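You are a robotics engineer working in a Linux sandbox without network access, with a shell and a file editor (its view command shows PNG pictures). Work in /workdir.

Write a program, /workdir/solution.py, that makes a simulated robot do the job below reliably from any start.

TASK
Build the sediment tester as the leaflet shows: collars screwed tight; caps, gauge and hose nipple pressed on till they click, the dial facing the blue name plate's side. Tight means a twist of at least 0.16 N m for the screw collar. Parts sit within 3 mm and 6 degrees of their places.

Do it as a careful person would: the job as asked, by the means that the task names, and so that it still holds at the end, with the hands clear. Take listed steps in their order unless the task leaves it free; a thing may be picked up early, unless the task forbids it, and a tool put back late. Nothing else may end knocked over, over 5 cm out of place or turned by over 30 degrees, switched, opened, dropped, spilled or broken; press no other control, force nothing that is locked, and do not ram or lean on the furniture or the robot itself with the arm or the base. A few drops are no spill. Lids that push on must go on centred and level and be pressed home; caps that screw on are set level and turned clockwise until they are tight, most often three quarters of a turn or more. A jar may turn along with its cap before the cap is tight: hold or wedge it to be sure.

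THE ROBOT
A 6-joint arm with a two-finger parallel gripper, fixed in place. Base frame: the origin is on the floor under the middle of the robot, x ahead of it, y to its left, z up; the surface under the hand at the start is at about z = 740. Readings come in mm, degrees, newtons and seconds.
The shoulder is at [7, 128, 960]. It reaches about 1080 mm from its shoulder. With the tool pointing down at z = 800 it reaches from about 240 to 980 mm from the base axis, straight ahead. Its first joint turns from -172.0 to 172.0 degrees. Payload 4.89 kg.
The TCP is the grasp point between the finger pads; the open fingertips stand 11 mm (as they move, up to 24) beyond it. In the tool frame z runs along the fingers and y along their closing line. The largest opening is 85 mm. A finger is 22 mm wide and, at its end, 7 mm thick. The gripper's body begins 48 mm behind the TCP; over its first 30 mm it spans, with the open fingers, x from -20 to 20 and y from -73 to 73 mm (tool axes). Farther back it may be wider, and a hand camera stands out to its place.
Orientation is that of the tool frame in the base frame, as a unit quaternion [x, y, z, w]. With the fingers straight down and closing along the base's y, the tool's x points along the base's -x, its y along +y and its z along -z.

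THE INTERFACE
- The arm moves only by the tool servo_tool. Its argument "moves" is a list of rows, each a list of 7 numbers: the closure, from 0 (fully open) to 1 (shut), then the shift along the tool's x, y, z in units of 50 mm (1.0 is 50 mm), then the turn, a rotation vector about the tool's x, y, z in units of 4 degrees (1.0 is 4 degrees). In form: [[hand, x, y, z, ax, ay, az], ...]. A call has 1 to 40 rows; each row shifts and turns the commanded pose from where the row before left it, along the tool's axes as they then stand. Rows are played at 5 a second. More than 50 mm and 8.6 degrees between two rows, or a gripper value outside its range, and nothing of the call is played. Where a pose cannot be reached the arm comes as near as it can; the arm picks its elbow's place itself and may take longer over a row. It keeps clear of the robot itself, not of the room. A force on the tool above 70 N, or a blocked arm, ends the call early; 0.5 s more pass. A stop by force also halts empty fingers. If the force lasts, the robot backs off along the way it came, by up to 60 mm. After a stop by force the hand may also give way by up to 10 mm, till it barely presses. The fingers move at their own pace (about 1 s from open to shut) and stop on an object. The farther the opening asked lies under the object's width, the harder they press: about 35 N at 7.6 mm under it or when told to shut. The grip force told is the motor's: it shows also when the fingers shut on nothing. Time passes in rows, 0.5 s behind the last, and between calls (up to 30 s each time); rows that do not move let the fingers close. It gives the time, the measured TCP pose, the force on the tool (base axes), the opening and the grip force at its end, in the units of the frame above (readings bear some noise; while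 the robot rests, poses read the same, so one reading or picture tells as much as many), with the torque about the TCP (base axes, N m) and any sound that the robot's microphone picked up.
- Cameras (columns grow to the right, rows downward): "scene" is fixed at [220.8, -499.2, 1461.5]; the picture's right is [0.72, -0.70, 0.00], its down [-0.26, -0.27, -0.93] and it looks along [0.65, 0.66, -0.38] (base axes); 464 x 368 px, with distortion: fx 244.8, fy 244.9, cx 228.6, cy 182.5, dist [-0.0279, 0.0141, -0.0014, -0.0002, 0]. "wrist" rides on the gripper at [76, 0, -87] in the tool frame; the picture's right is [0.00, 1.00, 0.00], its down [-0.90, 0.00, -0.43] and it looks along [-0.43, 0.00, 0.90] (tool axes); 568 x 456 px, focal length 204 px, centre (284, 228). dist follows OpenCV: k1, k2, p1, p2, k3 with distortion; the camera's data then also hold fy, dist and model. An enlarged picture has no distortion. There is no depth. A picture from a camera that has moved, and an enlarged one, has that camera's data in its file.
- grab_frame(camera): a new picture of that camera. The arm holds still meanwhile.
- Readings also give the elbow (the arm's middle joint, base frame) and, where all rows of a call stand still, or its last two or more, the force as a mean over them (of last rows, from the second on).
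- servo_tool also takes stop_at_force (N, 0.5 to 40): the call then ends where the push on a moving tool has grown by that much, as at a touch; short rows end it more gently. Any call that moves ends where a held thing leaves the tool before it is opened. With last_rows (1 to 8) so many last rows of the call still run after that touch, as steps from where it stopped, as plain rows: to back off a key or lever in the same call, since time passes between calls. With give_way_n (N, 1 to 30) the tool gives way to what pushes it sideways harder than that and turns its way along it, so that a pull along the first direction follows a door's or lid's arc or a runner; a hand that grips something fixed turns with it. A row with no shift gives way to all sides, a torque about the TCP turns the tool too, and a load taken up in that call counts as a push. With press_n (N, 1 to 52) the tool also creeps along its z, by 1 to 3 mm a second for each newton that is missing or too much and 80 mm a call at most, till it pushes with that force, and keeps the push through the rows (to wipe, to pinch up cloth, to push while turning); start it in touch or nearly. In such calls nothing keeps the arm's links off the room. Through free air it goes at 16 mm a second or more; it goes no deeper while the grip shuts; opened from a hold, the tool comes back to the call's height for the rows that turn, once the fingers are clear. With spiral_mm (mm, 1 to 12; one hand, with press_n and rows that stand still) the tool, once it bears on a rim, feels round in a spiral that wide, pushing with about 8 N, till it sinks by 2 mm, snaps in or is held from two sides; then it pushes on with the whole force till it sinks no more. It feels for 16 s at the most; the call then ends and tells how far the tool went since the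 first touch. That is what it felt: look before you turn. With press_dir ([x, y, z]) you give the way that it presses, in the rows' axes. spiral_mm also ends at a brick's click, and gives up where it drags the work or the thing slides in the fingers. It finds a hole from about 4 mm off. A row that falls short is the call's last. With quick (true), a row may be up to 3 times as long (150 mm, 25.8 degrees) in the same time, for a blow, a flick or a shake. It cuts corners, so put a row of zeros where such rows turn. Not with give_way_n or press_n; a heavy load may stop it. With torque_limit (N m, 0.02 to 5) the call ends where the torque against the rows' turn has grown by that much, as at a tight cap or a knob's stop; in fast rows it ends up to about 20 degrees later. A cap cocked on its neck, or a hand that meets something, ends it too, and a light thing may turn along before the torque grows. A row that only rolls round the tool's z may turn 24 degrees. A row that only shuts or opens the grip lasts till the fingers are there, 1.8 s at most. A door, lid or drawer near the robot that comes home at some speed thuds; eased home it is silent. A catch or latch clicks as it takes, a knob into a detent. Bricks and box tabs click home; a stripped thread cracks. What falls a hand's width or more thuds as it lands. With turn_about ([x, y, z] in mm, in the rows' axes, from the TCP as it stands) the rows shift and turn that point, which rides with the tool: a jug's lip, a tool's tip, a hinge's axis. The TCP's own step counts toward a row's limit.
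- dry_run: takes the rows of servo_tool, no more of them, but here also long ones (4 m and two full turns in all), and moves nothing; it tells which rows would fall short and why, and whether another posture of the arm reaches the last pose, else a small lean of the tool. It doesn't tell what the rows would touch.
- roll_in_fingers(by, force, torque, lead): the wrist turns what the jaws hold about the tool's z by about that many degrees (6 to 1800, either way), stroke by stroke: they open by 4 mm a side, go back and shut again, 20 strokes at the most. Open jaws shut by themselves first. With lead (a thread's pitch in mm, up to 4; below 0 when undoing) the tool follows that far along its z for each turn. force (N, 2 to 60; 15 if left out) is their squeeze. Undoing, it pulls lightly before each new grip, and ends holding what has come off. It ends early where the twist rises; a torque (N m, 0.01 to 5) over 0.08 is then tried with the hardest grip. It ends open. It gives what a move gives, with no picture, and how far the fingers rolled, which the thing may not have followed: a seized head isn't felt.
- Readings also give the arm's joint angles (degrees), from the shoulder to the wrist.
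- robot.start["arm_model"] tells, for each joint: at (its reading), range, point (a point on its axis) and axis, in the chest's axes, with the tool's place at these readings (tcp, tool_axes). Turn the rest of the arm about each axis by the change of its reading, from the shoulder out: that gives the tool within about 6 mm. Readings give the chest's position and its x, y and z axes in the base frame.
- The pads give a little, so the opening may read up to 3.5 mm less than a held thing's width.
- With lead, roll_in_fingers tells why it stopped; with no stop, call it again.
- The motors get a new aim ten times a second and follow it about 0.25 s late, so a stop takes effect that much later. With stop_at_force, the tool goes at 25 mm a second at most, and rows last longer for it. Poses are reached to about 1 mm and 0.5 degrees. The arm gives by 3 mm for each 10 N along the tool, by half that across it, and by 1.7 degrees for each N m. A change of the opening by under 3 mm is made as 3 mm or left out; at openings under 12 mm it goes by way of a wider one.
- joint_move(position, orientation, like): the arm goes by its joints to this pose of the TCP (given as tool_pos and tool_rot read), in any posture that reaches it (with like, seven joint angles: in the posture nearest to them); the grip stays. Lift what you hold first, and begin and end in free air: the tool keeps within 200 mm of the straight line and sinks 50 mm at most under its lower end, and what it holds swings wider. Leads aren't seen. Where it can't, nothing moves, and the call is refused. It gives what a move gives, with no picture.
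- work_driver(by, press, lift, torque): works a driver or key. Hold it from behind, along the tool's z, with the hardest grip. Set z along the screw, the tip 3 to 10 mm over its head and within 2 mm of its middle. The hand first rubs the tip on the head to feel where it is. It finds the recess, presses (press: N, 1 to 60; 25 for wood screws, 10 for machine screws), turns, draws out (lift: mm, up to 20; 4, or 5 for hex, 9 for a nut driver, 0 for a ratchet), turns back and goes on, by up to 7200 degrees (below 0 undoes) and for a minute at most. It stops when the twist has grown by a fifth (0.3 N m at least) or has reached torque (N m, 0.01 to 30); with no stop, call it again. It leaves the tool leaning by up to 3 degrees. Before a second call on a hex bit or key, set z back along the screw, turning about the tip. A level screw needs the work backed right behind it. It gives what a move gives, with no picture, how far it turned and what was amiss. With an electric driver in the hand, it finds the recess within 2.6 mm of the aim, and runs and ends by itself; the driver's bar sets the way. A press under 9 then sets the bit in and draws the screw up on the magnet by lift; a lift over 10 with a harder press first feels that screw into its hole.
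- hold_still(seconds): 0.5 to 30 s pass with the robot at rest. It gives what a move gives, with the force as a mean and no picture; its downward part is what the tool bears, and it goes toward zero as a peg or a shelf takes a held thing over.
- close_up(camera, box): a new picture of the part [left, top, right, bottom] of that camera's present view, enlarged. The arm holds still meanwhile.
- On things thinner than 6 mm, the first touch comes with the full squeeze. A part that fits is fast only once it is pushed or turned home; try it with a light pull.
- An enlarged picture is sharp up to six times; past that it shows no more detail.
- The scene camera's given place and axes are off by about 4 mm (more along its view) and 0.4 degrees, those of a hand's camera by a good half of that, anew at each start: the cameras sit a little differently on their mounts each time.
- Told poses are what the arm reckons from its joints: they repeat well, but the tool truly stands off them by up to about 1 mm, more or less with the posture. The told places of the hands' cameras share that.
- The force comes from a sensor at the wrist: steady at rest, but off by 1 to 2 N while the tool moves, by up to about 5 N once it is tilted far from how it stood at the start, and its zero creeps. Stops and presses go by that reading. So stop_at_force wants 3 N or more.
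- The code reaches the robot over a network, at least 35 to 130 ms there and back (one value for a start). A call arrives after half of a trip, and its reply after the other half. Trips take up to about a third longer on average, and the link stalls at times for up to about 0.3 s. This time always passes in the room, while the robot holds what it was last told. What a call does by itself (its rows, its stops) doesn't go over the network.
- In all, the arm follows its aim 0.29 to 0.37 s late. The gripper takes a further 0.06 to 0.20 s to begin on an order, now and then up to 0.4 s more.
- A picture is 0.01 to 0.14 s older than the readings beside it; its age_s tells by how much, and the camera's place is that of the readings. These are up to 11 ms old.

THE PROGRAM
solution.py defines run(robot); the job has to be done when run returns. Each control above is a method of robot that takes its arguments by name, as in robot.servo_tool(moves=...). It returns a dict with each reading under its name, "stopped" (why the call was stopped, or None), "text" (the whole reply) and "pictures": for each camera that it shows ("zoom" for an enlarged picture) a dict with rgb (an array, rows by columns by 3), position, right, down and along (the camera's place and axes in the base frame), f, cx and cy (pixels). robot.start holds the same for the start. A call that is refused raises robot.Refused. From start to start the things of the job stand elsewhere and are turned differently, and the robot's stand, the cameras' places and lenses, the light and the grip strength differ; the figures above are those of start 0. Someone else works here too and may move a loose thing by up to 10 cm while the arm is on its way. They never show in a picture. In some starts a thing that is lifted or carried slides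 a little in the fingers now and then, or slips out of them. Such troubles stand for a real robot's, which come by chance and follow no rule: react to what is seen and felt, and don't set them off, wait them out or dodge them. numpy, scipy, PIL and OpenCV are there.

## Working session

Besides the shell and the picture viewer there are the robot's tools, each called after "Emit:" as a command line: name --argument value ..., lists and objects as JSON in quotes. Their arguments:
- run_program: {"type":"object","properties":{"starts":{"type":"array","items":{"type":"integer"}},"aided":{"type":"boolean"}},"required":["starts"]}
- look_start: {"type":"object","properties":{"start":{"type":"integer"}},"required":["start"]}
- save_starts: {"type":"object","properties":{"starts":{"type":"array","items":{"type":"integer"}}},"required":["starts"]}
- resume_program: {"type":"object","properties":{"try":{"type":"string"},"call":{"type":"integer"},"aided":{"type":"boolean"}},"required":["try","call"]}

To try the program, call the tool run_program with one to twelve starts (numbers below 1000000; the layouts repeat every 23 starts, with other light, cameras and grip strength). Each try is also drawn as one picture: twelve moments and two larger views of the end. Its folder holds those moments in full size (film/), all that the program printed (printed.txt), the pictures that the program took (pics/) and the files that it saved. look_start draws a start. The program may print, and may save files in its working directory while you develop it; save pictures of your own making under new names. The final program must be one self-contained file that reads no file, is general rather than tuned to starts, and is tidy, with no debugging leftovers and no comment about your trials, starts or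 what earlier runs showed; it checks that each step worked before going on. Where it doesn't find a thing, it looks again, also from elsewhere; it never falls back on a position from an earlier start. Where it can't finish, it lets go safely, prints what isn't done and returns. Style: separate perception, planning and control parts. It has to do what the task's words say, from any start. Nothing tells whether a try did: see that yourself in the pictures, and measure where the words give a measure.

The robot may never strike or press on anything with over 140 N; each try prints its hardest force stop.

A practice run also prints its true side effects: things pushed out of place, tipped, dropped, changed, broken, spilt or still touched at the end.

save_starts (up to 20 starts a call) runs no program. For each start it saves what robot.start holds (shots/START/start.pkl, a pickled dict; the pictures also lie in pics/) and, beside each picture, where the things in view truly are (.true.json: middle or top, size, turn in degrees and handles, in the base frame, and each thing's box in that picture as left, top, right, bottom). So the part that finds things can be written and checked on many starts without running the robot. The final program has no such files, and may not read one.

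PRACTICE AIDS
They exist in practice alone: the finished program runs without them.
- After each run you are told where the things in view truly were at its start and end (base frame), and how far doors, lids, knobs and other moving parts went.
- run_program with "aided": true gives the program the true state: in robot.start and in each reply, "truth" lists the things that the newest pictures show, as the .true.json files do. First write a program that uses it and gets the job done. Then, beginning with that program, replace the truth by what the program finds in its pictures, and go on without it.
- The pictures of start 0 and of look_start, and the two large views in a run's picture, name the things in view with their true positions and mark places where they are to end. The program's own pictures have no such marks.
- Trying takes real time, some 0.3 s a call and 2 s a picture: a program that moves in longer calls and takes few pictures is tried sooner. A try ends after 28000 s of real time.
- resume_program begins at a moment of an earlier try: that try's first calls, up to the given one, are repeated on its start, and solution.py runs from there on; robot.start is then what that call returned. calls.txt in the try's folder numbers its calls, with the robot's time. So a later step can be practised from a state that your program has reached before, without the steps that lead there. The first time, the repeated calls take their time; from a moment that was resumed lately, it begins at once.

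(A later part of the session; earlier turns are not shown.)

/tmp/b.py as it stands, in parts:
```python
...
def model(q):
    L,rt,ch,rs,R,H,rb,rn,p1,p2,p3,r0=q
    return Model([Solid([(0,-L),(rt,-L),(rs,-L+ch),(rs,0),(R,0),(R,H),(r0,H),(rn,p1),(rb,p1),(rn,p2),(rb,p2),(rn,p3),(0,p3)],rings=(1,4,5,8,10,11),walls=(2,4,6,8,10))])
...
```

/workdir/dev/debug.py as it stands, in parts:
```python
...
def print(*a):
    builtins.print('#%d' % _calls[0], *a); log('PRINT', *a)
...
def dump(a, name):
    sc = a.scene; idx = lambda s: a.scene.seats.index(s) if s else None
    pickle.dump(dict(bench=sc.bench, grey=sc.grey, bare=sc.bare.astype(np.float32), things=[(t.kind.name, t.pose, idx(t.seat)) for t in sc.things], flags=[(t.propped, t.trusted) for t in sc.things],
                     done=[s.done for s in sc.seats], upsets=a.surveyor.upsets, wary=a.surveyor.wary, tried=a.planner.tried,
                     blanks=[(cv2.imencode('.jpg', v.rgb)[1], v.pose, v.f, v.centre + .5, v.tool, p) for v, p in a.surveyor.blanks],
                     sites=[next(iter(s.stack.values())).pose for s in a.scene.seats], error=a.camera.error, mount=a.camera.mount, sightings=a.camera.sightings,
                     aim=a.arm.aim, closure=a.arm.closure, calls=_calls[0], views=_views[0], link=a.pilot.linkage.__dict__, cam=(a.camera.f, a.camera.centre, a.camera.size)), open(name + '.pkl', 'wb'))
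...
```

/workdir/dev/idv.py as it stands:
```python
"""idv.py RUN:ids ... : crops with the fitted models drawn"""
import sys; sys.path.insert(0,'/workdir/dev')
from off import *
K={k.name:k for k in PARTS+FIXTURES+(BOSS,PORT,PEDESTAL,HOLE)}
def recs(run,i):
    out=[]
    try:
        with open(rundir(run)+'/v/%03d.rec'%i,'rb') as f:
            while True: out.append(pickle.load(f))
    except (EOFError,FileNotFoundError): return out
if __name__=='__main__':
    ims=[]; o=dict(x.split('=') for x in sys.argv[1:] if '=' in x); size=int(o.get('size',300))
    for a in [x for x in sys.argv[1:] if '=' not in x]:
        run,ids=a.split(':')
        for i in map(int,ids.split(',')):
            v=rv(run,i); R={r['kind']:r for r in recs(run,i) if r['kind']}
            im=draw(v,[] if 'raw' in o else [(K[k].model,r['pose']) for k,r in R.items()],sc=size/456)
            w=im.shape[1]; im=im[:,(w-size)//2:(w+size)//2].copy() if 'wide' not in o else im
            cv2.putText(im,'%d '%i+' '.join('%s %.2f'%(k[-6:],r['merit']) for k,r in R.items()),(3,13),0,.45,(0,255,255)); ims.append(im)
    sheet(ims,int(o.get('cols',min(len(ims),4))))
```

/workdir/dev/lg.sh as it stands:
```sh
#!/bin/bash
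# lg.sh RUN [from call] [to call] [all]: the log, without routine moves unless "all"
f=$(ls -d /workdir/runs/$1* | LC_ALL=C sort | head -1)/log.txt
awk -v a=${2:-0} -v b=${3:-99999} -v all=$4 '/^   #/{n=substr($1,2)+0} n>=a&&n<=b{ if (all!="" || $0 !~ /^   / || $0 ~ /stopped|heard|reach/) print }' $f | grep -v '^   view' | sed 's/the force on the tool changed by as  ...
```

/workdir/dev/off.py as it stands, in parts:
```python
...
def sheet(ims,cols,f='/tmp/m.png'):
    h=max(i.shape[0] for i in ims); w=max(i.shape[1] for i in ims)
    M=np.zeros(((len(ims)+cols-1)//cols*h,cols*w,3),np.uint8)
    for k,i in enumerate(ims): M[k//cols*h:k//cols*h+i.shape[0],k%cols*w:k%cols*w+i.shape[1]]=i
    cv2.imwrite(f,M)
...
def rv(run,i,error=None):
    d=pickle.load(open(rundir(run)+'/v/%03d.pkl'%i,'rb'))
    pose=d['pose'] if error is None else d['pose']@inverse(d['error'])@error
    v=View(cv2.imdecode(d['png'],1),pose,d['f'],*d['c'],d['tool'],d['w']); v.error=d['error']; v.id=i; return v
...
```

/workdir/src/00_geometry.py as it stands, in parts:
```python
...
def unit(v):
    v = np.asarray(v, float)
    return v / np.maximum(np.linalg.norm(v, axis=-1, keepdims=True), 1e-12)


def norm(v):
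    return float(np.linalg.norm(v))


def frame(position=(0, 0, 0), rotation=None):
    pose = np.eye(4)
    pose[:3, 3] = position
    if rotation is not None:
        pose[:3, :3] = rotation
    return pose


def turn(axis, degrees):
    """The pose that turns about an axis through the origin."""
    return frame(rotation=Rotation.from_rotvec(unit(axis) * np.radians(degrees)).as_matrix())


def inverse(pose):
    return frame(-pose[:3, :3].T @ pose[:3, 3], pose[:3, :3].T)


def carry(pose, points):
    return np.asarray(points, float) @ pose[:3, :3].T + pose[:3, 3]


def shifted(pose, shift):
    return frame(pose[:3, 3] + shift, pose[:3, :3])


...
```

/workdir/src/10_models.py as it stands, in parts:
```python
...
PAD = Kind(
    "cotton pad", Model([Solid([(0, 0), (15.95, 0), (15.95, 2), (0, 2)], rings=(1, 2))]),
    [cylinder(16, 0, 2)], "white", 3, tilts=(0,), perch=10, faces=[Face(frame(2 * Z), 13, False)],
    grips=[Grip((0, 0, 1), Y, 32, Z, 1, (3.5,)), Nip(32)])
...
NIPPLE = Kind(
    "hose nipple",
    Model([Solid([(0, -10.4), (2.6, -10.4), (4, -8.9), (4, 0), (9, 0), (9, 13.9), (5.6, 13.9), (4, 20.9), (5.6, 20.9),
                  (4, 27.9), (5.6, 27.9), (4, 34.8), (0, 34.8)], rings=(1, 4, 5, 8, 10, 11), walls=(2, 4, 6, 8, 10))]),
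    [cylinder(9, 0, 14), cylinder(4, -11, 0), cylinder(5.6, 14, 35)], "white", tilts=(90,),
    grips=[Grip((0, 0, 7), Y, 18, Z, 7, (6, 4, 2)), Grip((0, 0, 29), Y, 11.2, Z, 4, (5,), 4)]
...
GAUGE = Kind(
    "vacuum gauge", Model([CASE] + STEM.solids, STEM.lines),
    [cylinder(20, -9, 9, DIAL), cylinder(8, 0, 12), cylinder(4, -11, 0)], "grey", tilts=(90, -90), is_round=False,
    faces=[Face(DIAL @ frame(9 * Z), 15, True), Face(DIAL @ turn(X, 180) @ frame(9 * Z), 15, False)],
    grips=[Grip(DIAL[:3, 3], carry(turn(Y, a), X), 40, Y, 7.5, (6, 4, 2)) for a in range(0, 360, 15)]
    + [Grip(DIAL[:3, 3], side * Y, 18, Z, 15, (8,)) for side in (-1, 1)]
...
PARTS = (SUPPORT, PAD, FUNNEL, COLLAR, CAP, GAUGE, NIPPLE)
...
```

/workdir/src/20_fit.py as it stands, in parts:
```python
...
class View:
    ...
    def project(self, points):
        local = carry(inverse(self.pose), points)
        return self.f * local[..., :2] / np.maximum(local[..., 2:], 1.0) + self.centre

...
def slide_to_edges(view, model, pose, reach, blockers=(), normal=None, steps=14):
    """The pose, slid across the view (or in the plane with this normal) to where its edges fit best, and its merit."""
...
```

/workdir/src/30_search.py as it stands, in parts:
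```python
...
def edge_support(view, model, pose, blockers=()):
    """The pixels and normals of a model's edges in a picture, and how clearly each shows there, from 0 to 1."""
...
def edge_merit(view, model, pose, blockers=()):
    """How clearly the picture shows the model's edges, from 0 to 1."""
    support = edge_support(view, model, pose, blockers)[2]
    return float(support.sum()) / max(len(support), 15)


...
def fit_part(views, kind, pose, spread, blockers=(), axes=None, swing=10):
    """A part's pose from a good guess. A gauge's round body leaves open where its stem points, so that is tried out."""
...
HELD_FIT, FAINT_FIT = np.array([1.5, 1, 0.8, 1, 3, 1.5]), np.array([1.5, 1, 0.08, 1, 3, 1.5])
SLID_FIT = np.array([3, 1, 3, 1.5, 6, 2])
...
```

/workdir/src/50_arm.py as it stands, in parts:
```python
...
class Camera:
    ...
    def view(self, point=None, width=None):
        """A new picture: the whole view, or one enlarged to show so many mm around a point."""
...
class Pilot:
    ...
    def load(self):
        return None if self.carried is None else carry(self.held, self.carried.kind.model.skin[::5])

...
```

Emit:
run_program --starts '[13,15,14,10]'

```text
start 13: the program ran to its end; ended at 1768 s after 914 calls; force stops 0; side effects: sd nipple on the floor; picture: runs/048_start13/film.png
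truly, at the start (base frame, mm): tester manifold middle [657.0, 374.0, 780.0], turned -50.0 degrees; pad support middle [391.0, 790.0, 752.0], turned -66.0 degrees; cotton pad middle [330.0, 605.0, 771.0], turned -45.0 degrees; filter funnel middle [956.0, 220.0, 797.0], turned -57.0 degrees; pad support middle [480.0, 659.0, 758.0], turned -45.0 degrees; cotton pad middle [378.0, 557.0, 771.0], turned -45.0 degrees; filter funnel middle [1003.0, 149.0, 797.0], turned -57.0 degrees; pad support middle [528.0, 610.0, 758.0], turned -45.0 degrees; cotton pad middle [426.0, 509.0, 771.0], turned -45.0 degrees; filter funnel middle [1049.0, 78.0, 797.0], turned -57.0 degrees; screw collar middle [896.0, 181.0, 774.0], turned -57.0 degrees; dust cap middle [381.0, 656.0, 766.0], turned -45.0 degrees; screw collar middle [942.0, 110.0, 774.0], turned -57.0 degrees; dust cap middle [429.0, 608.0, 766.0], turned -45.0 degrees; screw collar middle [989.0, 39.0, 774.0], turned -57.0 degrees; dust cap middle [477.0, 560.0, 766.0], turned -45.0 degrees
truly, at the end (base frame, mm): tester manifold middle [657.0, 374.0, 780.0], turned -50.0 degrees; pad support middle [391.0, 790.0, 752.0], turned -66.0 degrees; cotton pad middle [330.0, 605.0, 771.0], turned -45.0 degrees; filter funnel middle [958.0, 222.0, 797.0], turned -57.0 degrees; pad support middle [480.0, 659.0, 758.0], turned -45.0 degrees; cotton pad middle [378.0, 557.0, 771.0], turned -45.0 degrees; filter funnel middle [1005.0, 150.0, 797.0], turned -57.0 degrees; pad support middle [528.0, 610.0, 758.0], turned -45.0 degrees; cotton pad middle [426.0, 509.0, 771.0], turned -45.0 degrees; filter funnel middle [1051.0, 79.0, 797.0], turned -57.0 degrees; screw collar middle [897.0, 182.0, 774.0], turned -57.0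 degrees; dust cap middle [381.0, 656.0, 766.0], turned -45.0 degrees; screw collar middle [943.0, 110.0, 774.0], turned -57.0 degrees; dust cap middle [429.0, 608.0, 766.0], turned -45.0 degrees; screw collar middle [989.0, 39.0, 774.0], turned -57.0 degrees; dust cap middle [477.0, 560.0, 766.0], turned -45.0 degrees
#92 vacuum gauge: it is no longer where it was
#108 vacuum gauge: it is not in the fingers
#146 vacuum gauge: it is not in the fingers
#218 hose nipple: it is not in the fingers
#259 hose nipple: it does not sit in its place
#506 hose nipple: cannot find one
#706 hose nipple: cannot find one
#904 hose nipple: cannot find one
#914 Not fitted: hose nipple.
#914 views 572 real 2388 cpu 743

start 15: the program ran to its end; ended at 1714 s after 886 calls; force stops 0; side effects: sd nipple on the floor; picture: runs/048_start15/film.png
truly, at the start (base frame, mm): tester manifold middle [734.0, 234.0, 780.0], turned 82.0 degrees; pad support middle [442.0, 610.0, 752.0], turned 131.0 degrees; cotton pad middle [410.0, 446.0, 771.0], turned -59.0 degrees; filter funnel middle [947.0, 56.0, 797.0], turned -43.0 degrees; pad support middle [569.0, 462.0, 758.0], turned -59.0 degrees; cotton pad middle [445.0, 387.0, 771.0], turned -59.0 degrees; filter funnel middle [1010.0, -2.0, 797.0], turned -43.0 degrees; pad support middle [604.0, 403.0, 758.0], turned -59.0 degrees; cotton pad middle [480.0, 329.0, 771.0], turned -59.0 degrees; filter funnel middle [1072.0, -60.0, 797.0], turned -43.0 degrees; screw collar middle [899.0, 3.0, 774.0], turned -43.0 degrees; dust cap middle [472.0, 483.0, 766.0], turned -59.0 degrees; screw collar middle [961.0, -55.0, 774.0], turned -43.0 degrees; dust cap middle [507.0, 425.0, 766.0], turned -59.0 degrees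; screw collar middle [1023.0, -112.0, 774.0], turned -43.0 degrees; dust cap middle [542.0, 366.0, 766.0], turned -59.0 degrees
truly, at the end (base frame, mm): tester manifold middle [734.0, 234.0, 780.0], turned 82.0 degrees; pad support middle [442.0, 610.0, 752.0], turned 131.0 degrees; cotton pad middle [410.0, 446.0, 771.0], turned -59.0 degrees; filter funnel middle [954.0, 27.0, 797.0], turned -43.0 degrees; pad support middle [569.0, 462.0, 758.0], turned -59.0 degrees; cotton pad middle [445.0, 387.0, 771.0], turned -59.0 degrees; filter funnel middle [1010.0, -2.0, 797.0], turned -43.0 degrees; pad support middle [604.0, 403.0, 758.0], turned -59.0 degrees; cotton pad middle [480.0, 329.0, 771.0], turned -59.0 degrees; filter funnel middle [1072.0, -59.0, 797.0], turned -43.0 degrees; screw collar middle [899.0, 3.0, 774.0], turned -43.0 degrees; dust cap middle [472.0, 483.0, 766.0], turned -59.0 degrees; screw collar middle [961.0, -55.0, 774.0], turned -43.0 degrees; dust cap middle [507.0, 425.0, 766.0], turned -59.0 degrees; screw collar middle [1024.0, -112.0, 774.0], turned -43.0 degrees; dust cap middle [542.0, 366.0, 766.0], turned -59.0 degrees
#86 vacuum gauge: it is not in the fingers
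#136 hose nipple: it is no longer where it was
#366 hose nipple: cannot find one
#553 hose nipple: cannot find one
#635 hose nipple: none lies where it can be taken
#875 hose nipple: cannot find one
#886 Not fitted: hose nipple.
#886 views 592 real 2327 cpu 819

start 14: the program ran to its end; ended at 477 s after 234 calls; force stops 0; side effects: none; picture: runs/048_start14/film.png
truly, at the start (base frame, mm): tester manifold middle [554.0, 352.0, 780.0], turned 150.0 degrees; pad support middle [341.0, 747.0, 752.0], turned 140.0 degrees; cotton pad middle [204.0, 584.0, 771.0], turned -51.0 degrees; filter funnel middle [793.0, 211.0, 797.0], turned -44.0 degrees; pad support middle [405.0, 652.0, 752.0], turned -71.0 degrees; cotton pad middle [246.0, 531.0, 771.0], turned -51.0 degrees; filter funnel middle [854.0, 152.0, 797.0], turned -44.0 degrees; pad support middle [401.0, 569.0, 758.0], turned -51.0 degrees; cotton pad middle [289.0, 478.0, 771.0], turned -51.0 degrees; filter funnel middle [915.0, 93.0, 797.0], turned -44.0 degrees; screw collar middle [743.0, 160.0, 774.0], turned -44.0 degrees; dust cap middle [260.0, 629.0, 766.0], turned -51.0 degrees; screw collar middle [804.0, 100.0, 774.0], turned -44.0 degrees; dust cap middle [302.0, 576.0, 766.0], turned -51.0 degrees; screw collar middle [865.0, 41.0, 774.0], turned -44.0 degrees; dust cap middle [345.0, 523.0, 766.0], turned -51.0 degrees
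truly, at the end (base frame, mm): tester manifold middle [554.0, 352.0, 780.0], turned 150.0 degrees; pad support middle [341.0, 747.0, 752.0], turned 140.0 degrees; cotton pad middle [204.0, 584.0, 771.0], turned -51.0 degrees; filter funnel middle [793.0, 211.0, 797.0], turned -44.0 degrees; pad support middle [405.0, 652.0, 752.0], turned -71.0 degrees; cotton pad middle [246.0, 531.0, 771.0], turned -51.0 degrees; filter funnel middle [854.0, 152.0, 797.0], turned -44.0 degrees; pad support middle [401.0, 569.0, 758.0], turned -51.0 degrees; cotton pad middle [289.0, 478.0, 771.0], turned -51.0 degrees; filter funnel middle [915.0, 93.0, 797.0], turned -44.0 degrees; screw collar middle [743.0, 160.0, 774.0], turned -44.0 degrees; dust cap middle [260.0, 629.0, 766.0], turned -51.0 degrees; screw collar middle [804.0, 100.0, 774.0], turned -44.0 degrees; dust cap middle [302.0, 576.0, 766.0], turned -51.0 degrees; screw collar middle [865.0, 41.0, 774.0], turned -44.0 degrees; dust cap middle [345.0, 523.0, 766.0], turned -51.0 degrees
#139 hose nipple: it is not in the fingers
#149 hose nipple: it is no longer where it was
#211 hose nipple: it does not sit in its place
#234 The tester is built.
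#234 views 93 real 555 cpu 112

start 10: the program ran to its end; ended at 662 s after 288 calls; force stops 0; side effects: none; picture: runs/048_start10/film.png
truly, at the start (base frame, mm): tester manifold middle [667.0, 380.0, 780.0], turned 139.0 degrees; pad support middle [401.0, 706.0, 752.0], turned -164.0 degrees; cotton pad middle [263.0, 561.0, 771.0], turned -45.0 degrees; filter funnel middle [827.0, 197.0, 797.0], turned -40.0 degrees; pad support middle [413.0, 616.0, 758.0], turned -45.0 degrees; cotton pad middle [311.0, 513.0, 771.0], turned -45.0 degrees; filter funnel middle [892.0, 142.0, 797.0], turned -40.0 degrees; pad support middle [461.0, 568.0, 758.0], turned -45.0 degrees; cotton pad middle [360.0, 465.0, 771.0], turned -45.0 degrees; filter funnel middle [956.0, 87.0, 797.0], turned -40.0 degrees; screw collar middle [780.0, 142.0, 774.0], turned -40.0 degrees; dust cap middle [314.0, 612.0, 766.0], turned -45.0 degrees; screw collar middle [845.0, 87.0, 774.0], turned -40.0 degrees; dust cap middle [362.0, 564.0, 766.0], turned -45.0 degrees; screw collar middle [910.0, 32.0, 774.0], turned -40.0 degrees; dust cap middle [410.0, 517.0, 766.0], turned -45.0 degrees
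truly, at the end (base frame, mm): tester manifold middle [667.0, 380.0, 780.0], turned 139.0 degrees; pad support middle [401.0, 706.0, 752.0], turned -164.0 degrees; cotton pad middle [263.0, 561.0, 771.0], turned -45.0 degrees; filter funnel middle [827.0, 197.0, 797.0], turned -40.0 degrees; pad support middle [413.0, 616.0, 758.0], turned -45.0 degrees; filter funnel middle [892.0, 142.0, 797.0], turned -40.0 degrees; pad support middle [461.0, 568.0, 758.0], turned -45.0 degrees; filter funnel middle [956.0, 87.0, 797.0], turned -40.0 degrees; screw collar middle [780.0, 142.0, 774.0], turned -40.0 degrees; dust cap middle [314.0, 612.0, 766.0], turned -45.0 degrees; screw collar middle [845.0, 87.0, 774.0], turned -41.0 degrees; dust cap middle [362.0, 564.0, 766.0], turned -45.0 degrees; screw collar middle [910.0, 32.0, 774.0], turned -40.0 degrees; dust cap middle [410.0, 517.0, 766.0], turned -45.0 degrees; vacuum gauge middle [787.0, 276.0, 818.0], turned 139.0 degrees; hose nipple middle [548.0, 483.0, 810.0], turned -134.0 degrees
#79 vacuum gauge: the fingers do not close on it
#160 hose nipple: it is not in the fingers
#179 hose nipple: it is not in the fingers
#188 hose nipple: none lies where it can be taken
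#198 hose nipple: none lies where it can be taken
#203 hose nipple: none lies where it can be taken
#288 Not fitted: dust cap.
#288 views 117 real 814 cpu 201
```

```bash
cd /workdir && W=170 dev/lg.sh 048_start15 70 140 | grep -v "^IDENT\|^STAND\|^FIX" | cut -c1-170 | head -44; grep -n "thud" runs/048_start15/log.txt | cut -c1-150;  echo; W=170 dev/lg.sh 048_start13 205 275 | grep -v "^IDENT\|^FIX" | cut -c1-170 | head -50; grep -n "thud" runs/048_start13/log.txt | cut -c1-150
```

```text
CROSS v49 v51 1 0.48 hose nipple [823.5 -115.6 749.3] tilt 90 dir -57
CROSS v51 v49 1 0.48 hose nipple [823.5 -115.6 749.3] tilt 90 dir -57
CROSS v50 v52 1 0.41 vacuum gauge [865.2 -142.4 748.9] tilt 91 dir -78
CROSS v52 v50 1 0.41 vacuum gauge [865.2 -142.4 748.9] tilt 91 dir -78
SEAT 15 vacuum gauge try 1 call 76 16:30:10 cpu 67
PLAN 0.9s vacuum gauge [865.2 -142.4 748.9] tilt 91 dir -78 seat [17. -16. 37.] [-0.7 0.5 -0.5] | lean 39 roll 73 open 49 c 3.8 | lean 58 roll 21 open 54 c 8.0
SIGHT v54 vacuum gauge [864.3 -141.8 748.9] tilt 91 dir -78 d [-0.94 0.51 0.14] rot 0.6 m 0.36
FORCED DROP
PRINT vacuum gauge: it is not in the fingers
 #87 t159 [835.8 -104.7 872.8] F [-1. 0.3 0.8] Tw -0.02 w 26.5 0.1 heard: thud, thud
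LOSE vacuum gauge [839.2 -88.1 852.] tilt 79 dir -69
SEAT 15 vacuum gauge try 2 call 88 16:30:37 cpu 69
SEARCH v56 [953. -51.] [' gauge']
CROSS v57 v58 3 0.42 vacuum gauge [736.6 -114.1 749.4] tilt 91 dir -162
CROSS v58 v57 3 0.44 vacuum gauge [736.2 -114.3 750.1] tilt 89 dir -162 | 0.28 P vacuum gauge [737.1 -114.1 747.7] tilt 86 dir -162
PLAN 0.6s vacuum gauge [736.2 -114.3 750.1] tilt 89 dir -162 seat [14. 16. 39.] [-0.6 -0.5 -0.6] | lean 45 roll 96 open 54 c 4.0 | lean 52 roll 160 open 54 c 8.0
SIGHT v60 vacuum gauge [736. -114.2 750.3] tilt 90 dir -163 d [-0.07 -0.17 0.57] rot 1.2 m 0.38
HAND v61 vacuum gauge [13.4 16.05 40.24] d [-0.67 1.09 0.53] rot [0. 0.2 -0.4] m 0.80
 #114 t230 [729.1 66. 839.4] F [-0.3 0.2 -1.8] Tw 0.02 w 39.4 31.5 stopped in row 14: FORCE
LOWER True [-0.32 0.05 0.28] F [-0.3 0.2 -1.8]
INSPECT vacuum gauge off [0.21 0.38 0.46] tilt 0.4 m 0.61
 #129 t267 [712.8 76.7 872.8] F [-1.2 0.6 3.1] Tw 0.01 w 0.0 26.0 heard: snap stopped in row 18: FORCE
 #131 t271 [712.6 76.8 873.3] F [-0.3 0.2 -0.4] Tw -0.01 w 0.0 25.5 stopped in row 11: FORCE
INSPECT vacuum gauge off [-0.35 0.25 -0.36] tilt 0.5 m 0.56
SEAT 16 hose nipple try 1 call 134 16:32:30 cpu 87
PLAN 4.4s hose nipple [823.5 -115.6 749.3] tilt 90 dir -57 park [-7. 0. 22.] [1. 0. -0.] | lean 0 roll -141 open 27 c 1.6 | lean 0 roll -7 open 32 c 3.8
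LOSE hose nipple [823.5 -115.6 749.3] tilt 90 dir -57
SIGHT v64 hose nipple [823.5 -115.6 749.3] tilt 90 dir -57 d [0. 0. 0.] rot 0.0 m 0.07
PRINT hose nipple: it is no longer where it was
SEAT 16 hose nipple try 2 call 137 16:32:43 cpu 92
SEARCH v66 [954. -57.] ['nipple']
149:   #87 t159 [ 835.8 -104.7  872.8] F [-1.   0.3  0.8] Tw -0.02 w 26.5 0.1 heard: thud, thud

 #206 t509 [900.3 21.1 797.] F [2. -1.2 2.7] Tw 0.02 w 10.9 35.5 stopped in row 16: FORCE
LOWER True [0.15 0.01 -0.93] F [2. -1.2 2.7]
SEAT 16 hose nipple try 2 call 208 16:36:56 cpu 129
PLAN 1.6s hose nipple [903.8 38.4 771.1] tilt 0 dir 78 seat [-1. -0. 29.] [0.1 0. -1.] | lean 7 roll 48 open 32 c 1.6 | lean 8 roll 14 open 32 c 1.6
STAND v79 port [757.44 252.77 797.7] d [0.01 -1.15 -0.03] axis [0. 0.] yaw -50.4 m 0.70
SIGHT v80 hose nipple [903.6 38.4 771.2] tilt 0 dir -57 d [-0.19 -0.06 0.1] rot 0.1 m 0.59
FORCED DROP
PRINT hose nipple: it is not in the fingers
LOSE hose nipple [805. 199.3 856.2] tilt 1 dir -20
SEAT 16 hose nipple try 3 call 220 16:37:18 cpu 131
CROSS v81 v82 3 0.45 hose nipple [785.9 215.7 748.8] tilt 90 dir -49 | 0.39 P hose nipple [785.9 215.7 748.8] tilt 90 dir -49
CROSS v82 v81 2 0.45 hose nipple [785.9 215.7 748.8] tilt 90 dir -49 | 0.40 P hose nipple [786. 215.7 748.8] tilt 90 dir -49
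PLAN 1.7s hose nipple [785.9 215.7 748.8] tilt 90 dir -49 seat [-0. -0. 27.] [-0.7 0. -0.7] | lean 45 roll 35 open 32 c 4.1 | lean 45 roll -91 open 32 c 8.6
STAND v83 port [757.6 253.16 797.87] d [0.16 0.38 0.17] axis [0.1 -0.2] yaw -50.4 m 0.78
SIGHT v84 hose nipple [785.5 215.6 748.8] tilt 90 dir -49 d [-0.33 -0.03 -0.07] rot 0.6 m 0.51
HAND v85 hose nipple [-5.61 -0.07 32.42] d [-5.24 0.31 5.99] rot [-0.3 -2.1 0.5] m 0.49
HAND v86 hose nipple [-5.69 -0.04 32.57] d [-0.07 0.03 0.16] rot [0.4 0.2 -0.9] m 0.52
STAND v86 port [757.59 253.1 797.88] d [-0.01 -0.06 0.01] axis [0. -0.4] yaw -50.4 m 0.78
 #241 t586 [742.8 231.7 826.8] F [1.3 -1.6 3.] Tw 0.03 w 17.9 36.1 stopped in row 8: FORCE
LOWER False [-0.63 -0.22 7.49] F [1.13 -1.88 9.88]
HAND v87 hose nipple [-7.21 -0.05 32.13] d [-1.52 -0.01 -0.44] rot [-0. -0.8 0.] m 0.52
STAND v87 port [757.62 253.39 797.71] d [0.03 0.3 -0.17] axis [0.1 -0.5] yaw -50.4 m 0.77
 #255 t619 [741.8 231.7 825.7] F [1.7 -1.7 3.3] Tw 0.04 w 17.9 36.4 stopped in row 7: FORCE
 #256 t627 [739.1 227. 813.7] F [0.5 -1.6 9.3] Tw 0.06 w 17.9 35.6 the tool went since the first touch: [-2.5, -4.6, -11.9] stopped in row 3: it sank and bears again, or 
LOWER True [0. 0. 0.] F [0.46 -1.63 9.31]
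 #258 t631 [719.8 199.2 850.3] F [1. -1.7 1.8] Tw 0.02 w 31.7 0.1 heard: thud
STAND v88 hose nipple [758.46 253.29 797.4] d [0.83 -0.1 -0.3] axis [-1.9 -0.2] yaw -125.2 m 0.18
LOSE hose nipple [758.1 253.3 809.6] tilt 2 dir -125
INSPECT hose nipple off [0.83 -0.1 -0.3] tilt 1.9 m 0.03
PRINT hose nipple: it does not sit in its place
SEAT 16 hose nipple try 4 call 260 16:39:14 cpu 139
CROSS v89 v90 1 
CROSS v90 v89 0 
SEARCH v91 [654. 375.] ['nipple']
SEARCH v96 [756. 252.] ['nipple']
414:   #258 t631 [719.8 199.2 850.3] F [ 1.  -1.7  1.8] Tw 0.02 w 31.7 0.1 heard: thud
```

```bash
cd /workdir && python3 dev/idv.py 048_start13:84,85,86,87,88 cols=3 size=420; W=250 dev/lg.sh 048_start13 232 258 all | cut -c1-230 | grep -v "^STAND"; 
```

```text
 #232 t568 [789.7 210.8 793.] F [0.9 -0.7 -1.2] Tw -0.02 w 17.9 36.1
 #233 t576 [755.5 234. 841.1] F [1.3 -1.5 1.6] Tw 0.02 w 17.9 36.3
HAND v85 hose nipple [-5.61 -0.07 32.42] d [-5.24 0.31 5.99] rot [-0.3 -2.1 0.5] m 0.49
 #235 t579 [742.4 232.2 843.3] F [1.3 -1.7 2.4] Tw 0.03 w 17.9 36.0
HAND v86 hose nipple [-5.69 -0.04 32.57] d [-0.07 0.03 0.16] rot [0.4 0.2 -0.9] m 0.52
 #237 t581 [742.4 232.1 830.8] F [1.2 -1.8 2.2] Tw 0.06 w 17.9 35.4
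 #238 t582 [742.2 231.2 830.9] F [1.1 -1.6 2.5] Tw 0.04 w 17.9 36.4
 #239 t583 [742.5 231.8 831.4] F [1. -1.7 2.1] Tw 0.05 w 17.9 35.6
 #240 t584 [742.6 231.5 830.8] F [1.2 -1.7 1.8] Tw 0.04 w 17.9 35.5
 #241 t586 [742.8 231.7 826.8] F [1.3 -1.6 3.] Tw 0.03 w 17.9 36.1 stopped in row 8: FORCE
 #242 t604 [741.8 231.2 825.2] F [1.1 -1.9 9.9] Tw 0.05 w 17.9 35.9 the tool went since the first touch: [-0.4, -0.4, -1.4]
LOWER False [-0.63 -0.22 7.49] F [1.13 -1.88 9.88]
 #243 t605 [740.7 233. 839.3] F [1.2 -1.6 1.3] Tw 0.03 w 17.9 35.4
 #244 t606 [740.6 233.1 839.3] F [1.1 -1.6 1.4] Tw 0.03 w 17.9 35.8
HAND v87 hose nipple [-7.21 -0.05 32.13] d [-1.52 -0.01 -0.44] rot [-0. -0.8 0.] m 0.52
 #246 t608 [742.7 231.4 830.] F [1.1 -1.9 2.5] Tw 0.05 w 17.9 36.2
 #247 t609 [742.4 231.6 829.5] F [1.3 -2. 2.] Tw 0.03 w 17.9 36.0
 #248 t610 [742.4 231.9 829.8] F [1.2 -2.1 1.9] Tw 0.04 w 17.9 36.1
 #249 t611 [742.3 231.3 829.6] F [1.2 -2.1 2.1] Tw 0.04 w 17.9 35.8
 #250 t612 [742.3 231.3 829.5] F [1.2 -1.5 1.9] Tw 0.05 w 17.9 36.1
 #251 t614 [741.4 231.8 830.4] F [1.6 -2. 1.9] Tw 0.04 w 17.9 36.0
 #252 t615 [741.9 232. 829.6] F [1.3 -1.5 1.7] Tw 0.04 w 17.9 35.3
 #253 t616 [741.7 231.5 829.8] F [1.4 -1.7 2.] Tw 0.03 w 17.9 35.6
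 #254 t617 [741.8 231.5 829.7] F [1.7 -1.8 1.8] Tw 0.04 w 17.9 35.5
 #255 t619 [741.8 231.7 825.7] F [1.7 -1.7 3.3] Tw 0.04 w 17.9 36.4 stopped in row 7: FORCE
 #256 t627 [739.1 227. 813.7] F [0.5 -1.6 9.3] Tw 0.06 w 17.9 35.6 the tool went since the first touch: [-2.5, -4.6, -11.9] stopped in row 3: it sank and bears again, or is held from two sides
LOWER True [0. 0. 0.] F [0.46 -1.63 9.31]
 #257 t629 [739. 227. 813.7] F [1.7 -1.8 2.5] Tw 0.05 w 31.7 0.0
 #258 t631 [719.8 199.2 850.3] F [1. -1.7 1.8] Tw 0.02 w 31.7 0.1 heard: thud
LOSE hose nipple [758.1 253.3 809.6] tilt 2 dir -125
INSPECT hose nipple off [0.83 -0.1 -0.3] tilt 1.9 m 0.03
PRINT hose nipple: it does not sit in its place
```

View /tmp/m.png

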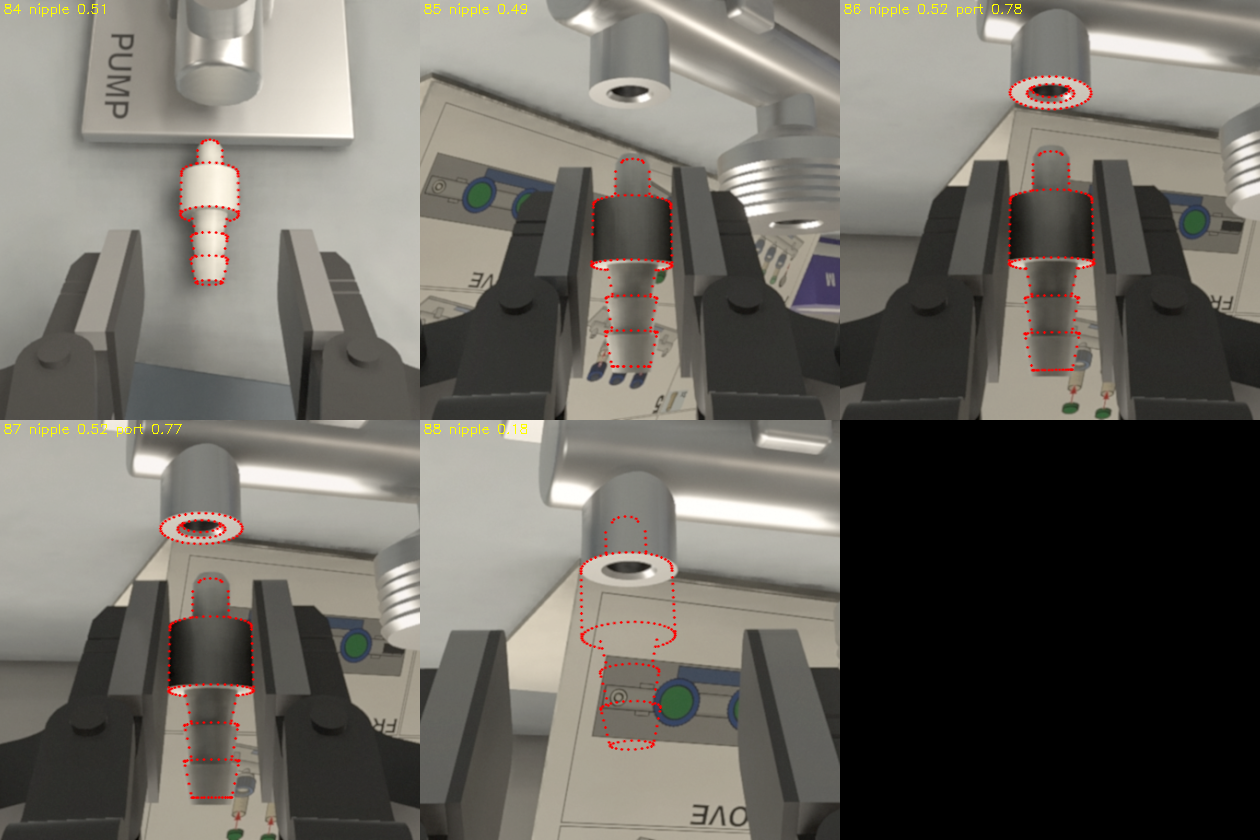

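```bash
cd /workdir && grep -n "find_in_hand" -B1 -A6 dev/debug.py | head -30; sed -n '/^def fit_model/,/^def [a-z_]*(.*$/p' src/20_fit.py | head -70
```

```text
84-    return p, m
85:_fh = find_in_hand
86:def find_in_hand(view, kind, held):
87-    h, m = _fh(view, kind, held)
88-    log('HAND v%d' % view.id, kind.name, h[:3, 3], 'd', h[:3, 3] - held[:3, 3], 'rot', (held[:3, :3] @ rotation_between(held, h)).round(1), 'm %.2f' % m)
89-    _rec(view, f='hand', kind=kind.name, held=held, pose=view.tool @ h, merit=m)
90-    return h, m
91-_sight = Surveyor.sight
92-def _s(self, thing):
def fit_model(views, model, pose, spread, axes=None, blockers=(), reach=1.2, anchor=None, pivot=(0, 0, 0)):
    """Pulls the model's edges onto those of the pictures.

    spread tells how far the model may shift (mm) and turn (degrees, about the pivot) from the anchor
    pose along and about the given axes; reach is how far (mm) edges are looked for at first.
    """
    axes = np.eye(3) if axes is None else axes[:3, :3]
    anchor = pose if anchor is None else anchor
    stiffness = 1 / np.concatenate([spread[:3], np.radians(spread[3:])]) ** 2
    dots = [find_dots(v, v.scale(pose[:3, 3])) if len(model.dots) else None for v in views]
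    borne, total, dot_count = 0, 0, 0
    for share in (1, 0.7, 0.45, 0.25, 0, 0):
        centre = carry(pose, pivot)
        rows, gaps, weights, widths = [], [], [], []
        borne, total, dot_count = 0, 0, 0
        for view, specks in zip(views, dots):
            span = max(2.0, share * reach * view.scale(centre))
            points, normals = visible_edges(view, model, pose, blockers)
            if len(points) < 5:
                continue
            gap, strength = match_edges(view, view.project(carry(pose, points)), normals, span)
            weight = np.clip((strength - 0.5) / 4, 0, 1)
            borne, total = borne + int(((strength > 0.9) & (np.abs(gap) < 1.5)).sum()), total + len(gap)
            if specks is not None and share < 0.5:
                more, more_normals, more_gap = match_dots(view, model, pose, specks)
                points, normals = np.vstack([points, more]), np.vstack([normals, more_normals])
                gap, weight = np.concatenate([gap, more_gap]), np.concatenate([weight, np.full(len(more), 4.0)])
                dot_count += int((np.abs(more_gap) < max(1.0, 0.3 * view.scale(centre))).sum())
            world = carry(pose, points)
            pixels = view.project(world)
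            pull = np.stack([((view.project(world + 0.01 * a) - pixels) * normals).sum(1) * 100 for a in np.eye(3)], 1)
            rows.append(np.hstack([pull @ axes, np.cross(world - centre, pull) @ axes]))
            gaps.append(gap)
            weights.append(weight)
            widths.append(np.full(len(gap), max(0.6, span / 3)))
        if not rows:
            break
        rows, gaps, weights, widths = np.vstack(rows), *map(np.concatenate, (gaps, weights, widths))
        drift = np.concatenate([(centre - carry(anchor, pivot)) @ axes,
                                Rotation.from_matrix(pose[:3, :3] @ anchor[:3, :3].T).as_rotvec() @ axes])
        step = np.zeros(6)
        for _ in range(6):
            w = weights / (1 + ((gaps - rows @ step) / widths) ** 2) / (8 * widths ** 2)
            step = np.linalg.solve(rows.T @ (w[:, None] * rows) + np.diag(stiffness), rows.T @ (w * gaps) - stiffness * drift)
        swing = frame(rotation=Rotation.from_rotvec(axes @ step[3:]).as_matrix())
        pose = frame(centre + axes @ step[:3]) @ swing @ frame(-centre) @ pose
    return Fit(pose, borne / max(total, 30), dot_count)
```

```bash
cd /workdir && cat > dev/hands.py <<'E'
import sys,os; sys.path.insert(0,'/workdir/dev')
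from idv import *
import collections
out=collections.defaultdict(list)
for d in sorted(glob.glob('/workdir/runs/04[4568]_*')):
    run=os.path.basename(d); last=-9
    for f in sorted(glob.glob(d+'/v/*.rec')):
        i=int(f[-7:-4])
        for r in recs(run,i):
            if r['f']=='hand':
                if i>last+1: out[r['kind']].append((run,i,r['held'],r['pose'],r['merit']))
                last=i
pickle.dump(dict(out),open('/tmp/hands.pkl','wb'))
for k,L in out.items():
    rows=[]
    for run,i,held,pose,m in L:
        v=rv(run,i); a=carry(v.tool@held,K[k].model.middle); b=carry(pose,K[k].model.middle); ray=unit(a-v.eye)
        rows.append(((b-a)@ray,norm(np.cross(b-a,ray)),m))
    R=np.array(rows); print(k,len(R),'along pct',np.percentile(R[:,0],[0,5,25,50,75,95,100]).round(1),'across',np.percentile(R[:,1],[50,75,95,100]).round(1),'m',np.percentile(R[:,2],[0,5,50]).round(2))
E
OMP_NUM_THREADS=1 python3 dev/hands.py
```

```text
vacuum gauge 50 along pct [-7.5 -2.1 -0.4  0.3  0.9  1.7  9.1] across [0.6 0.9 1.2 4.4] m [0.35 0.49 0.75]
hose nipple 52 along pct [-7.9 -0.5 -0.2  0.1  0.4  0.9  7.5] across [0.4 0.7 1.1 5.4] m [0.48 0.49 0.56]
pad support 75 along pct [-0.5 -0.3  0.   0.2  0.4  0.7  0.9] across [0.4 0.6 0.9 1.4] m [0.53 0.72 0.86]
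cotton pad 67 along pct [-4.4 -0.5 -0.1 -0.   0.1  0.2  0.3] across [0.4 0.6 1.  3.3] m [0.51 0.65 0.73]
filter funnel 54 along pct [-2.3 -0.6 -0.3 -0.1  0.   0.2  0.2] across [0.4 0.7 1.3 1.6] m [0.53 0.65 0.72]
screw collar 58 along pct [-0.8 -0.4 -0.2 -0.1  0.1  1.1  1.7] across [0.4 0.7 1.3 1.6] m [0.57 0.58 0.76]
dust cap 43 along pct [-0.6 -0.3 -0.2  0.   0.3  0.6  1.4] across [0.4 0.7 1.1 1.5] m [0.56 0.73 0.76]
```

```bash
cd /workdir && cat > /tmp/a.py <<'E'
import sys,os; sys.path.insert(0,'/workdir/dev')
from idv import *
H=pickle.load(open('/tmp/hands.pkl','rb'))
def cands(view,kind,held):
    tool, model = view.tool, kind.model
    a=carry(tool@held,model.middle); ray=unit(a-view.eye)
    best = fit_part([view], kind, tool @ held, FAINT_FIT if kind is PAD else HELD_FIT, axes=tool)
    out=[(edge_merit(view, model, best),best)]
    pads = frame(15 * Z)
    swung = [tool @ pads @ turn(Y, pitch) @ inverse(pads) @ held for pitch in ([0] if kind is GAUGE else range(-24, 25, 8))]
    guesses = [slide_to_edges(view, model, pose, 10, normal=tool[:3, 1]) for pose in swung]
    for pose, _ in sorted(guesses, key=lambda guess: -guess[1])[:3]:
        pose = fit_part([view], kind, pose, SLID_FIT, axes=tool)
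        out.append((edge_merit(view, model, pose),pose))
    return [(m,p,(carry(p,model.middle)-a)@ray,norm(np.cross(carry(p,model.middle)-a,ray))) for m,p in out]
res={}
rng=np.random.default_rng(0)
for k in sys.argv[1:]:
    kind=[x for x in PARTS if k in x.name][0]; res=[]
    for run,i,held,pose,m in H[kind.name][:50]:
        v=rv(run,i); c=cands(v,kind,held); syn=[]
        truth=inverse(v.tool)@c[0][1]
        for way in (Z,-v.tool[2,:3]*[1,0,1]):
            s=rng.uniform(3,8); syn.append((s,cands(v,kind,shifted(truth,-s*unit(way)))))
        res.append((run,i,c,syn))
    pickle.dump(res,open('/tmp/hc_%s.pkl'%k,'wb'))
E
(OMP_NUM_THREADS=1 python3 /tmp/a.py nipple funnel cap cotton &  OMP_NUM_THREADS=1 python3 /tmp/a.py gauge support collar; wait); cat > /tmp/b.py <<'E'
import sys,os; sys.path.insert(0,'/workdir/dev')
from idv import *
for k in 'nipple gauge support cotton funnel collar cap'.split():
    res=pickle.load(open('/tmp/hc_%s.pkl'%k,'rb')); kind=[x for x in PARTS if k in x.name][0]; mid=kind.model.middle
    print(k,[ '%s:%d %.2f>%.2f al%.0f ac%.0f'%(run[1:3]+run[9:],i,c[0][0],b[0],b[2],b[3]) for run,i,c,_ in res for b in [max(c[1:],key=lambda x:x[0])] if b[0]>c[0][0]+.06 and norm(carry(b[1],mid)-carry(c[0][1],mid))>1.5])
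    for pen in (0,.01,.02,.03):
        def pick(c): return max([(c[0][0]+(.16 if k=='cotton' else .06),c[0][1])]+[(m-pen*max(abs(al)-1,0),p) for m,p,al,ac in c[1:]],key=lambda x:x[0])[1]
        false=sum(norm(carry(pick(c),mid)-carry(c[0][1],mid))>1.5 for _,_,c,_ in res)
        err=np.array([[norm(carry(pick(s),mid)-carry(c[0][1],mid)) for _,s in syn] for _,_,c,syn in res])
        print('   pen',pen,'false',false,'of',len(res),'slid ok<1.5',(err<1.5).mean(0).round(2),'<3.5',(err<3.5).mean(0).round(2))
E
python3 /tmp/b.py
```

```text
nipple ['4419:111 0.25>0.52 al-8 ac5', '4616:145 0.46>0.52 al3 ac0', '4813:85 0.41>0.49 al7 ac0']
   pen 0 false 3 of 50 slid ok<1.5 [0.56 0.54] <3.5 [0.78 0.82]
   pen 0.01 false 1 of 50 slid ok<1.5 [0.58 0.54] <3.5 [0.82 0.84]
   pen 0.02 false 1 of 50 slid ok<1.5 [0.6  0.42] <3.5 [0.8  0.74]
   pen 0.03 false 1 of 50 slid ok<1.5 [0.5  0.36] <3.5 [0.74 0.66]
gauge ['4419:60 0.21>0.47 al8 ac7', '460:173 0.51>0.65 al-6 ac1', '460:188 0.50>0.57 al-3 ac1', '4614:170 0.43>0.49 al-7 ac1']
   pen 0 false 4 of 50 slid ok<1.5 [0.74 0.88] <3.5 [0.8  0.92]
   pen 0.01 false 2 of 50 slid ok<1.5 [0.7  0.86] <3.5 [0.78 0.88]
   pen 0.02 false 1 of 50 slid ok<1.5 [0.68 0.84] <3.5 [0.76 0.86]
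   pen 0.03 false 0 of 50 slid ok<1.5 [0.68 0.78] <3.5 [0.76 0.82]
support []
   pen 0 false 0 of 50 slid ok<1.5 [1. 1.] <3.5 [1. 1.]
   pen 0.01 false 0 of 50 slid ok<1.5 [1.   0.98] <3.5 [1. 1.]
   pen 0.02 false 0 of 50 slid ok<1.5 [1.   0.98] <3.5 [1. 1.]
   pen 0.03 false 0 of 50 slid ok<1.5 [1.   0.98] <3.5 [1. 1.]
cotton ['4511:95 0.57>0.65 al2 ac0', '4511:99 0.59>0.66 al2 ac0', '4511:103 0.59>0.67 al2 ac0', '452:76 0.54>0.62 al2 ac0', '454:62 0.54>0.65 al2 ac1', '454:70 0.52>0.63 al2 ac1', '455:186 0.52>0.61 al2 ac0', '455:190 0.51>0.64 al2 ac1', '455:194 0.55>0.61 al2 ac0', '461:73 0.56>0.65 al2 ac1', '4613:63 0.55>0.62 al2 ac0', '4613:69 0.55>0.62 al2 ac0', '4613:73 0.53>0.60 al2 ac1', '4614:97 0.63>0.72 al2 ac1', '4614:102 0.59>0.67 al3 ac0', '4617:71 0.61>0.67 al2 ac0', '4617:75 0.62>0.70 al2 ac0']
   pen 0 false 0 of 50 slid ok<1.5 [0.18 0.22] <3.5 [0.88 0.8 ]
   pen 0.01 false 0 of 50 slid ok<1.5 [0.18 0.22] <3.5 [0.7  0.64]
   pen 0.02 false 0 of 50 slid ok<1.5 [0.14 0.18] <3.5 [0.48 0.48]
   pen 0.03 false 0 of 50 slid ok<1.5 [0.08 0.12] <3.5 [0.28 0.3 ]
funnel []
   pen 0 false 0 of 50 slid ok<1.5 [1. 1.] <3.5 [1. 1.]
   pen 0.01 false 0 of 50 slid ok<1.5 [1.   0.98] <3.5 [1.   0.98]
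   pen 0.02 false 0 of 50 slid ok<1.5 [1.   0.98] <3.5 [1.   0.98]
   pen 0.03 false 0 of 50 slid ok<1.5 [1.   0.94] <3.5 [1.   0.94]
collar []
   pen 0 false 0 of 50 slid ok<1.5 [1. 1.] <3.5 [1. 1.]
   pen 0.01 false 0 of 50 slid ok<1.5 [1. 1.] <3.5 [1. 1.]
   pen 0.02 false 0 of 50 slid ok<1.5 [1. 1.] <3.5 [1. 1.]
   pen 0.03 false 0 of 50 slid ok<1.5 [1. 1.] <3.5 [1. 1.]
cap []
   pen 0 false 0 of 43 slid ok<1.5 [0.98 0.98] <3.5 [1. 1.]
   pen 0.01 false 0 of 43 slid ok<1.5 [1. 1.] <3.5 [1. 1.]
   pen 0.02 false 0 of 43 slid ok<1.5 [0.98 0.98] <3.5 [1.   0.98]
   pen 0.03 false 0 of 43 slid ok<1.5 [0.98 0.98] <3.5 [1.   0.98]
```

```bash
cd /workdir && cat > /tmp/a.py <<'E'
import sys,os; sys.path.insert(0,'/workdir/dev')
from idv import *
res=pickle.load(open('/tmp/hc_nipple.pkl','rb')); ims=[]
for run,i,c,_ in res[::7][:8]:
    v=rv(run,i); pose=c[0][1]; px,n,sup=edge_support(v,NIPPLE.model,pose)
    m=v.project(carry(pose,NIPPLE.model.middle)); s=2.0
    im=cv2.resize(cv2.cvtColor(v.rgb.astype(np.uint8),cv2.COLOR_RGB2BGR),None,fx=s,fy=s,interpolation=cv2.INTER_CUBIC)
    for p,q in zip(px,sup): cv2.circle(im,tuple(np.round((p+.5)*s-.5).astype(int)),1,(0,255,0) if q>.4 else (0,0,255),-1)
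    x,y=np.clip(np.round(m*s).astype(int),[150,270],[im.shape[1]-150,im.shape[0]-270]); im=im[y-270:y+270,x-150:x+150].copy()
    cv2.putText(im,'%s:%d %.2f'%(run[1:3]+run[9:],i,c[0][0]),(3,13),0,.45,(0,255,255)); ims.append(im)
sheet(ims,4)
E
python3 /tmp/a.py
```

```text
(no output)
```

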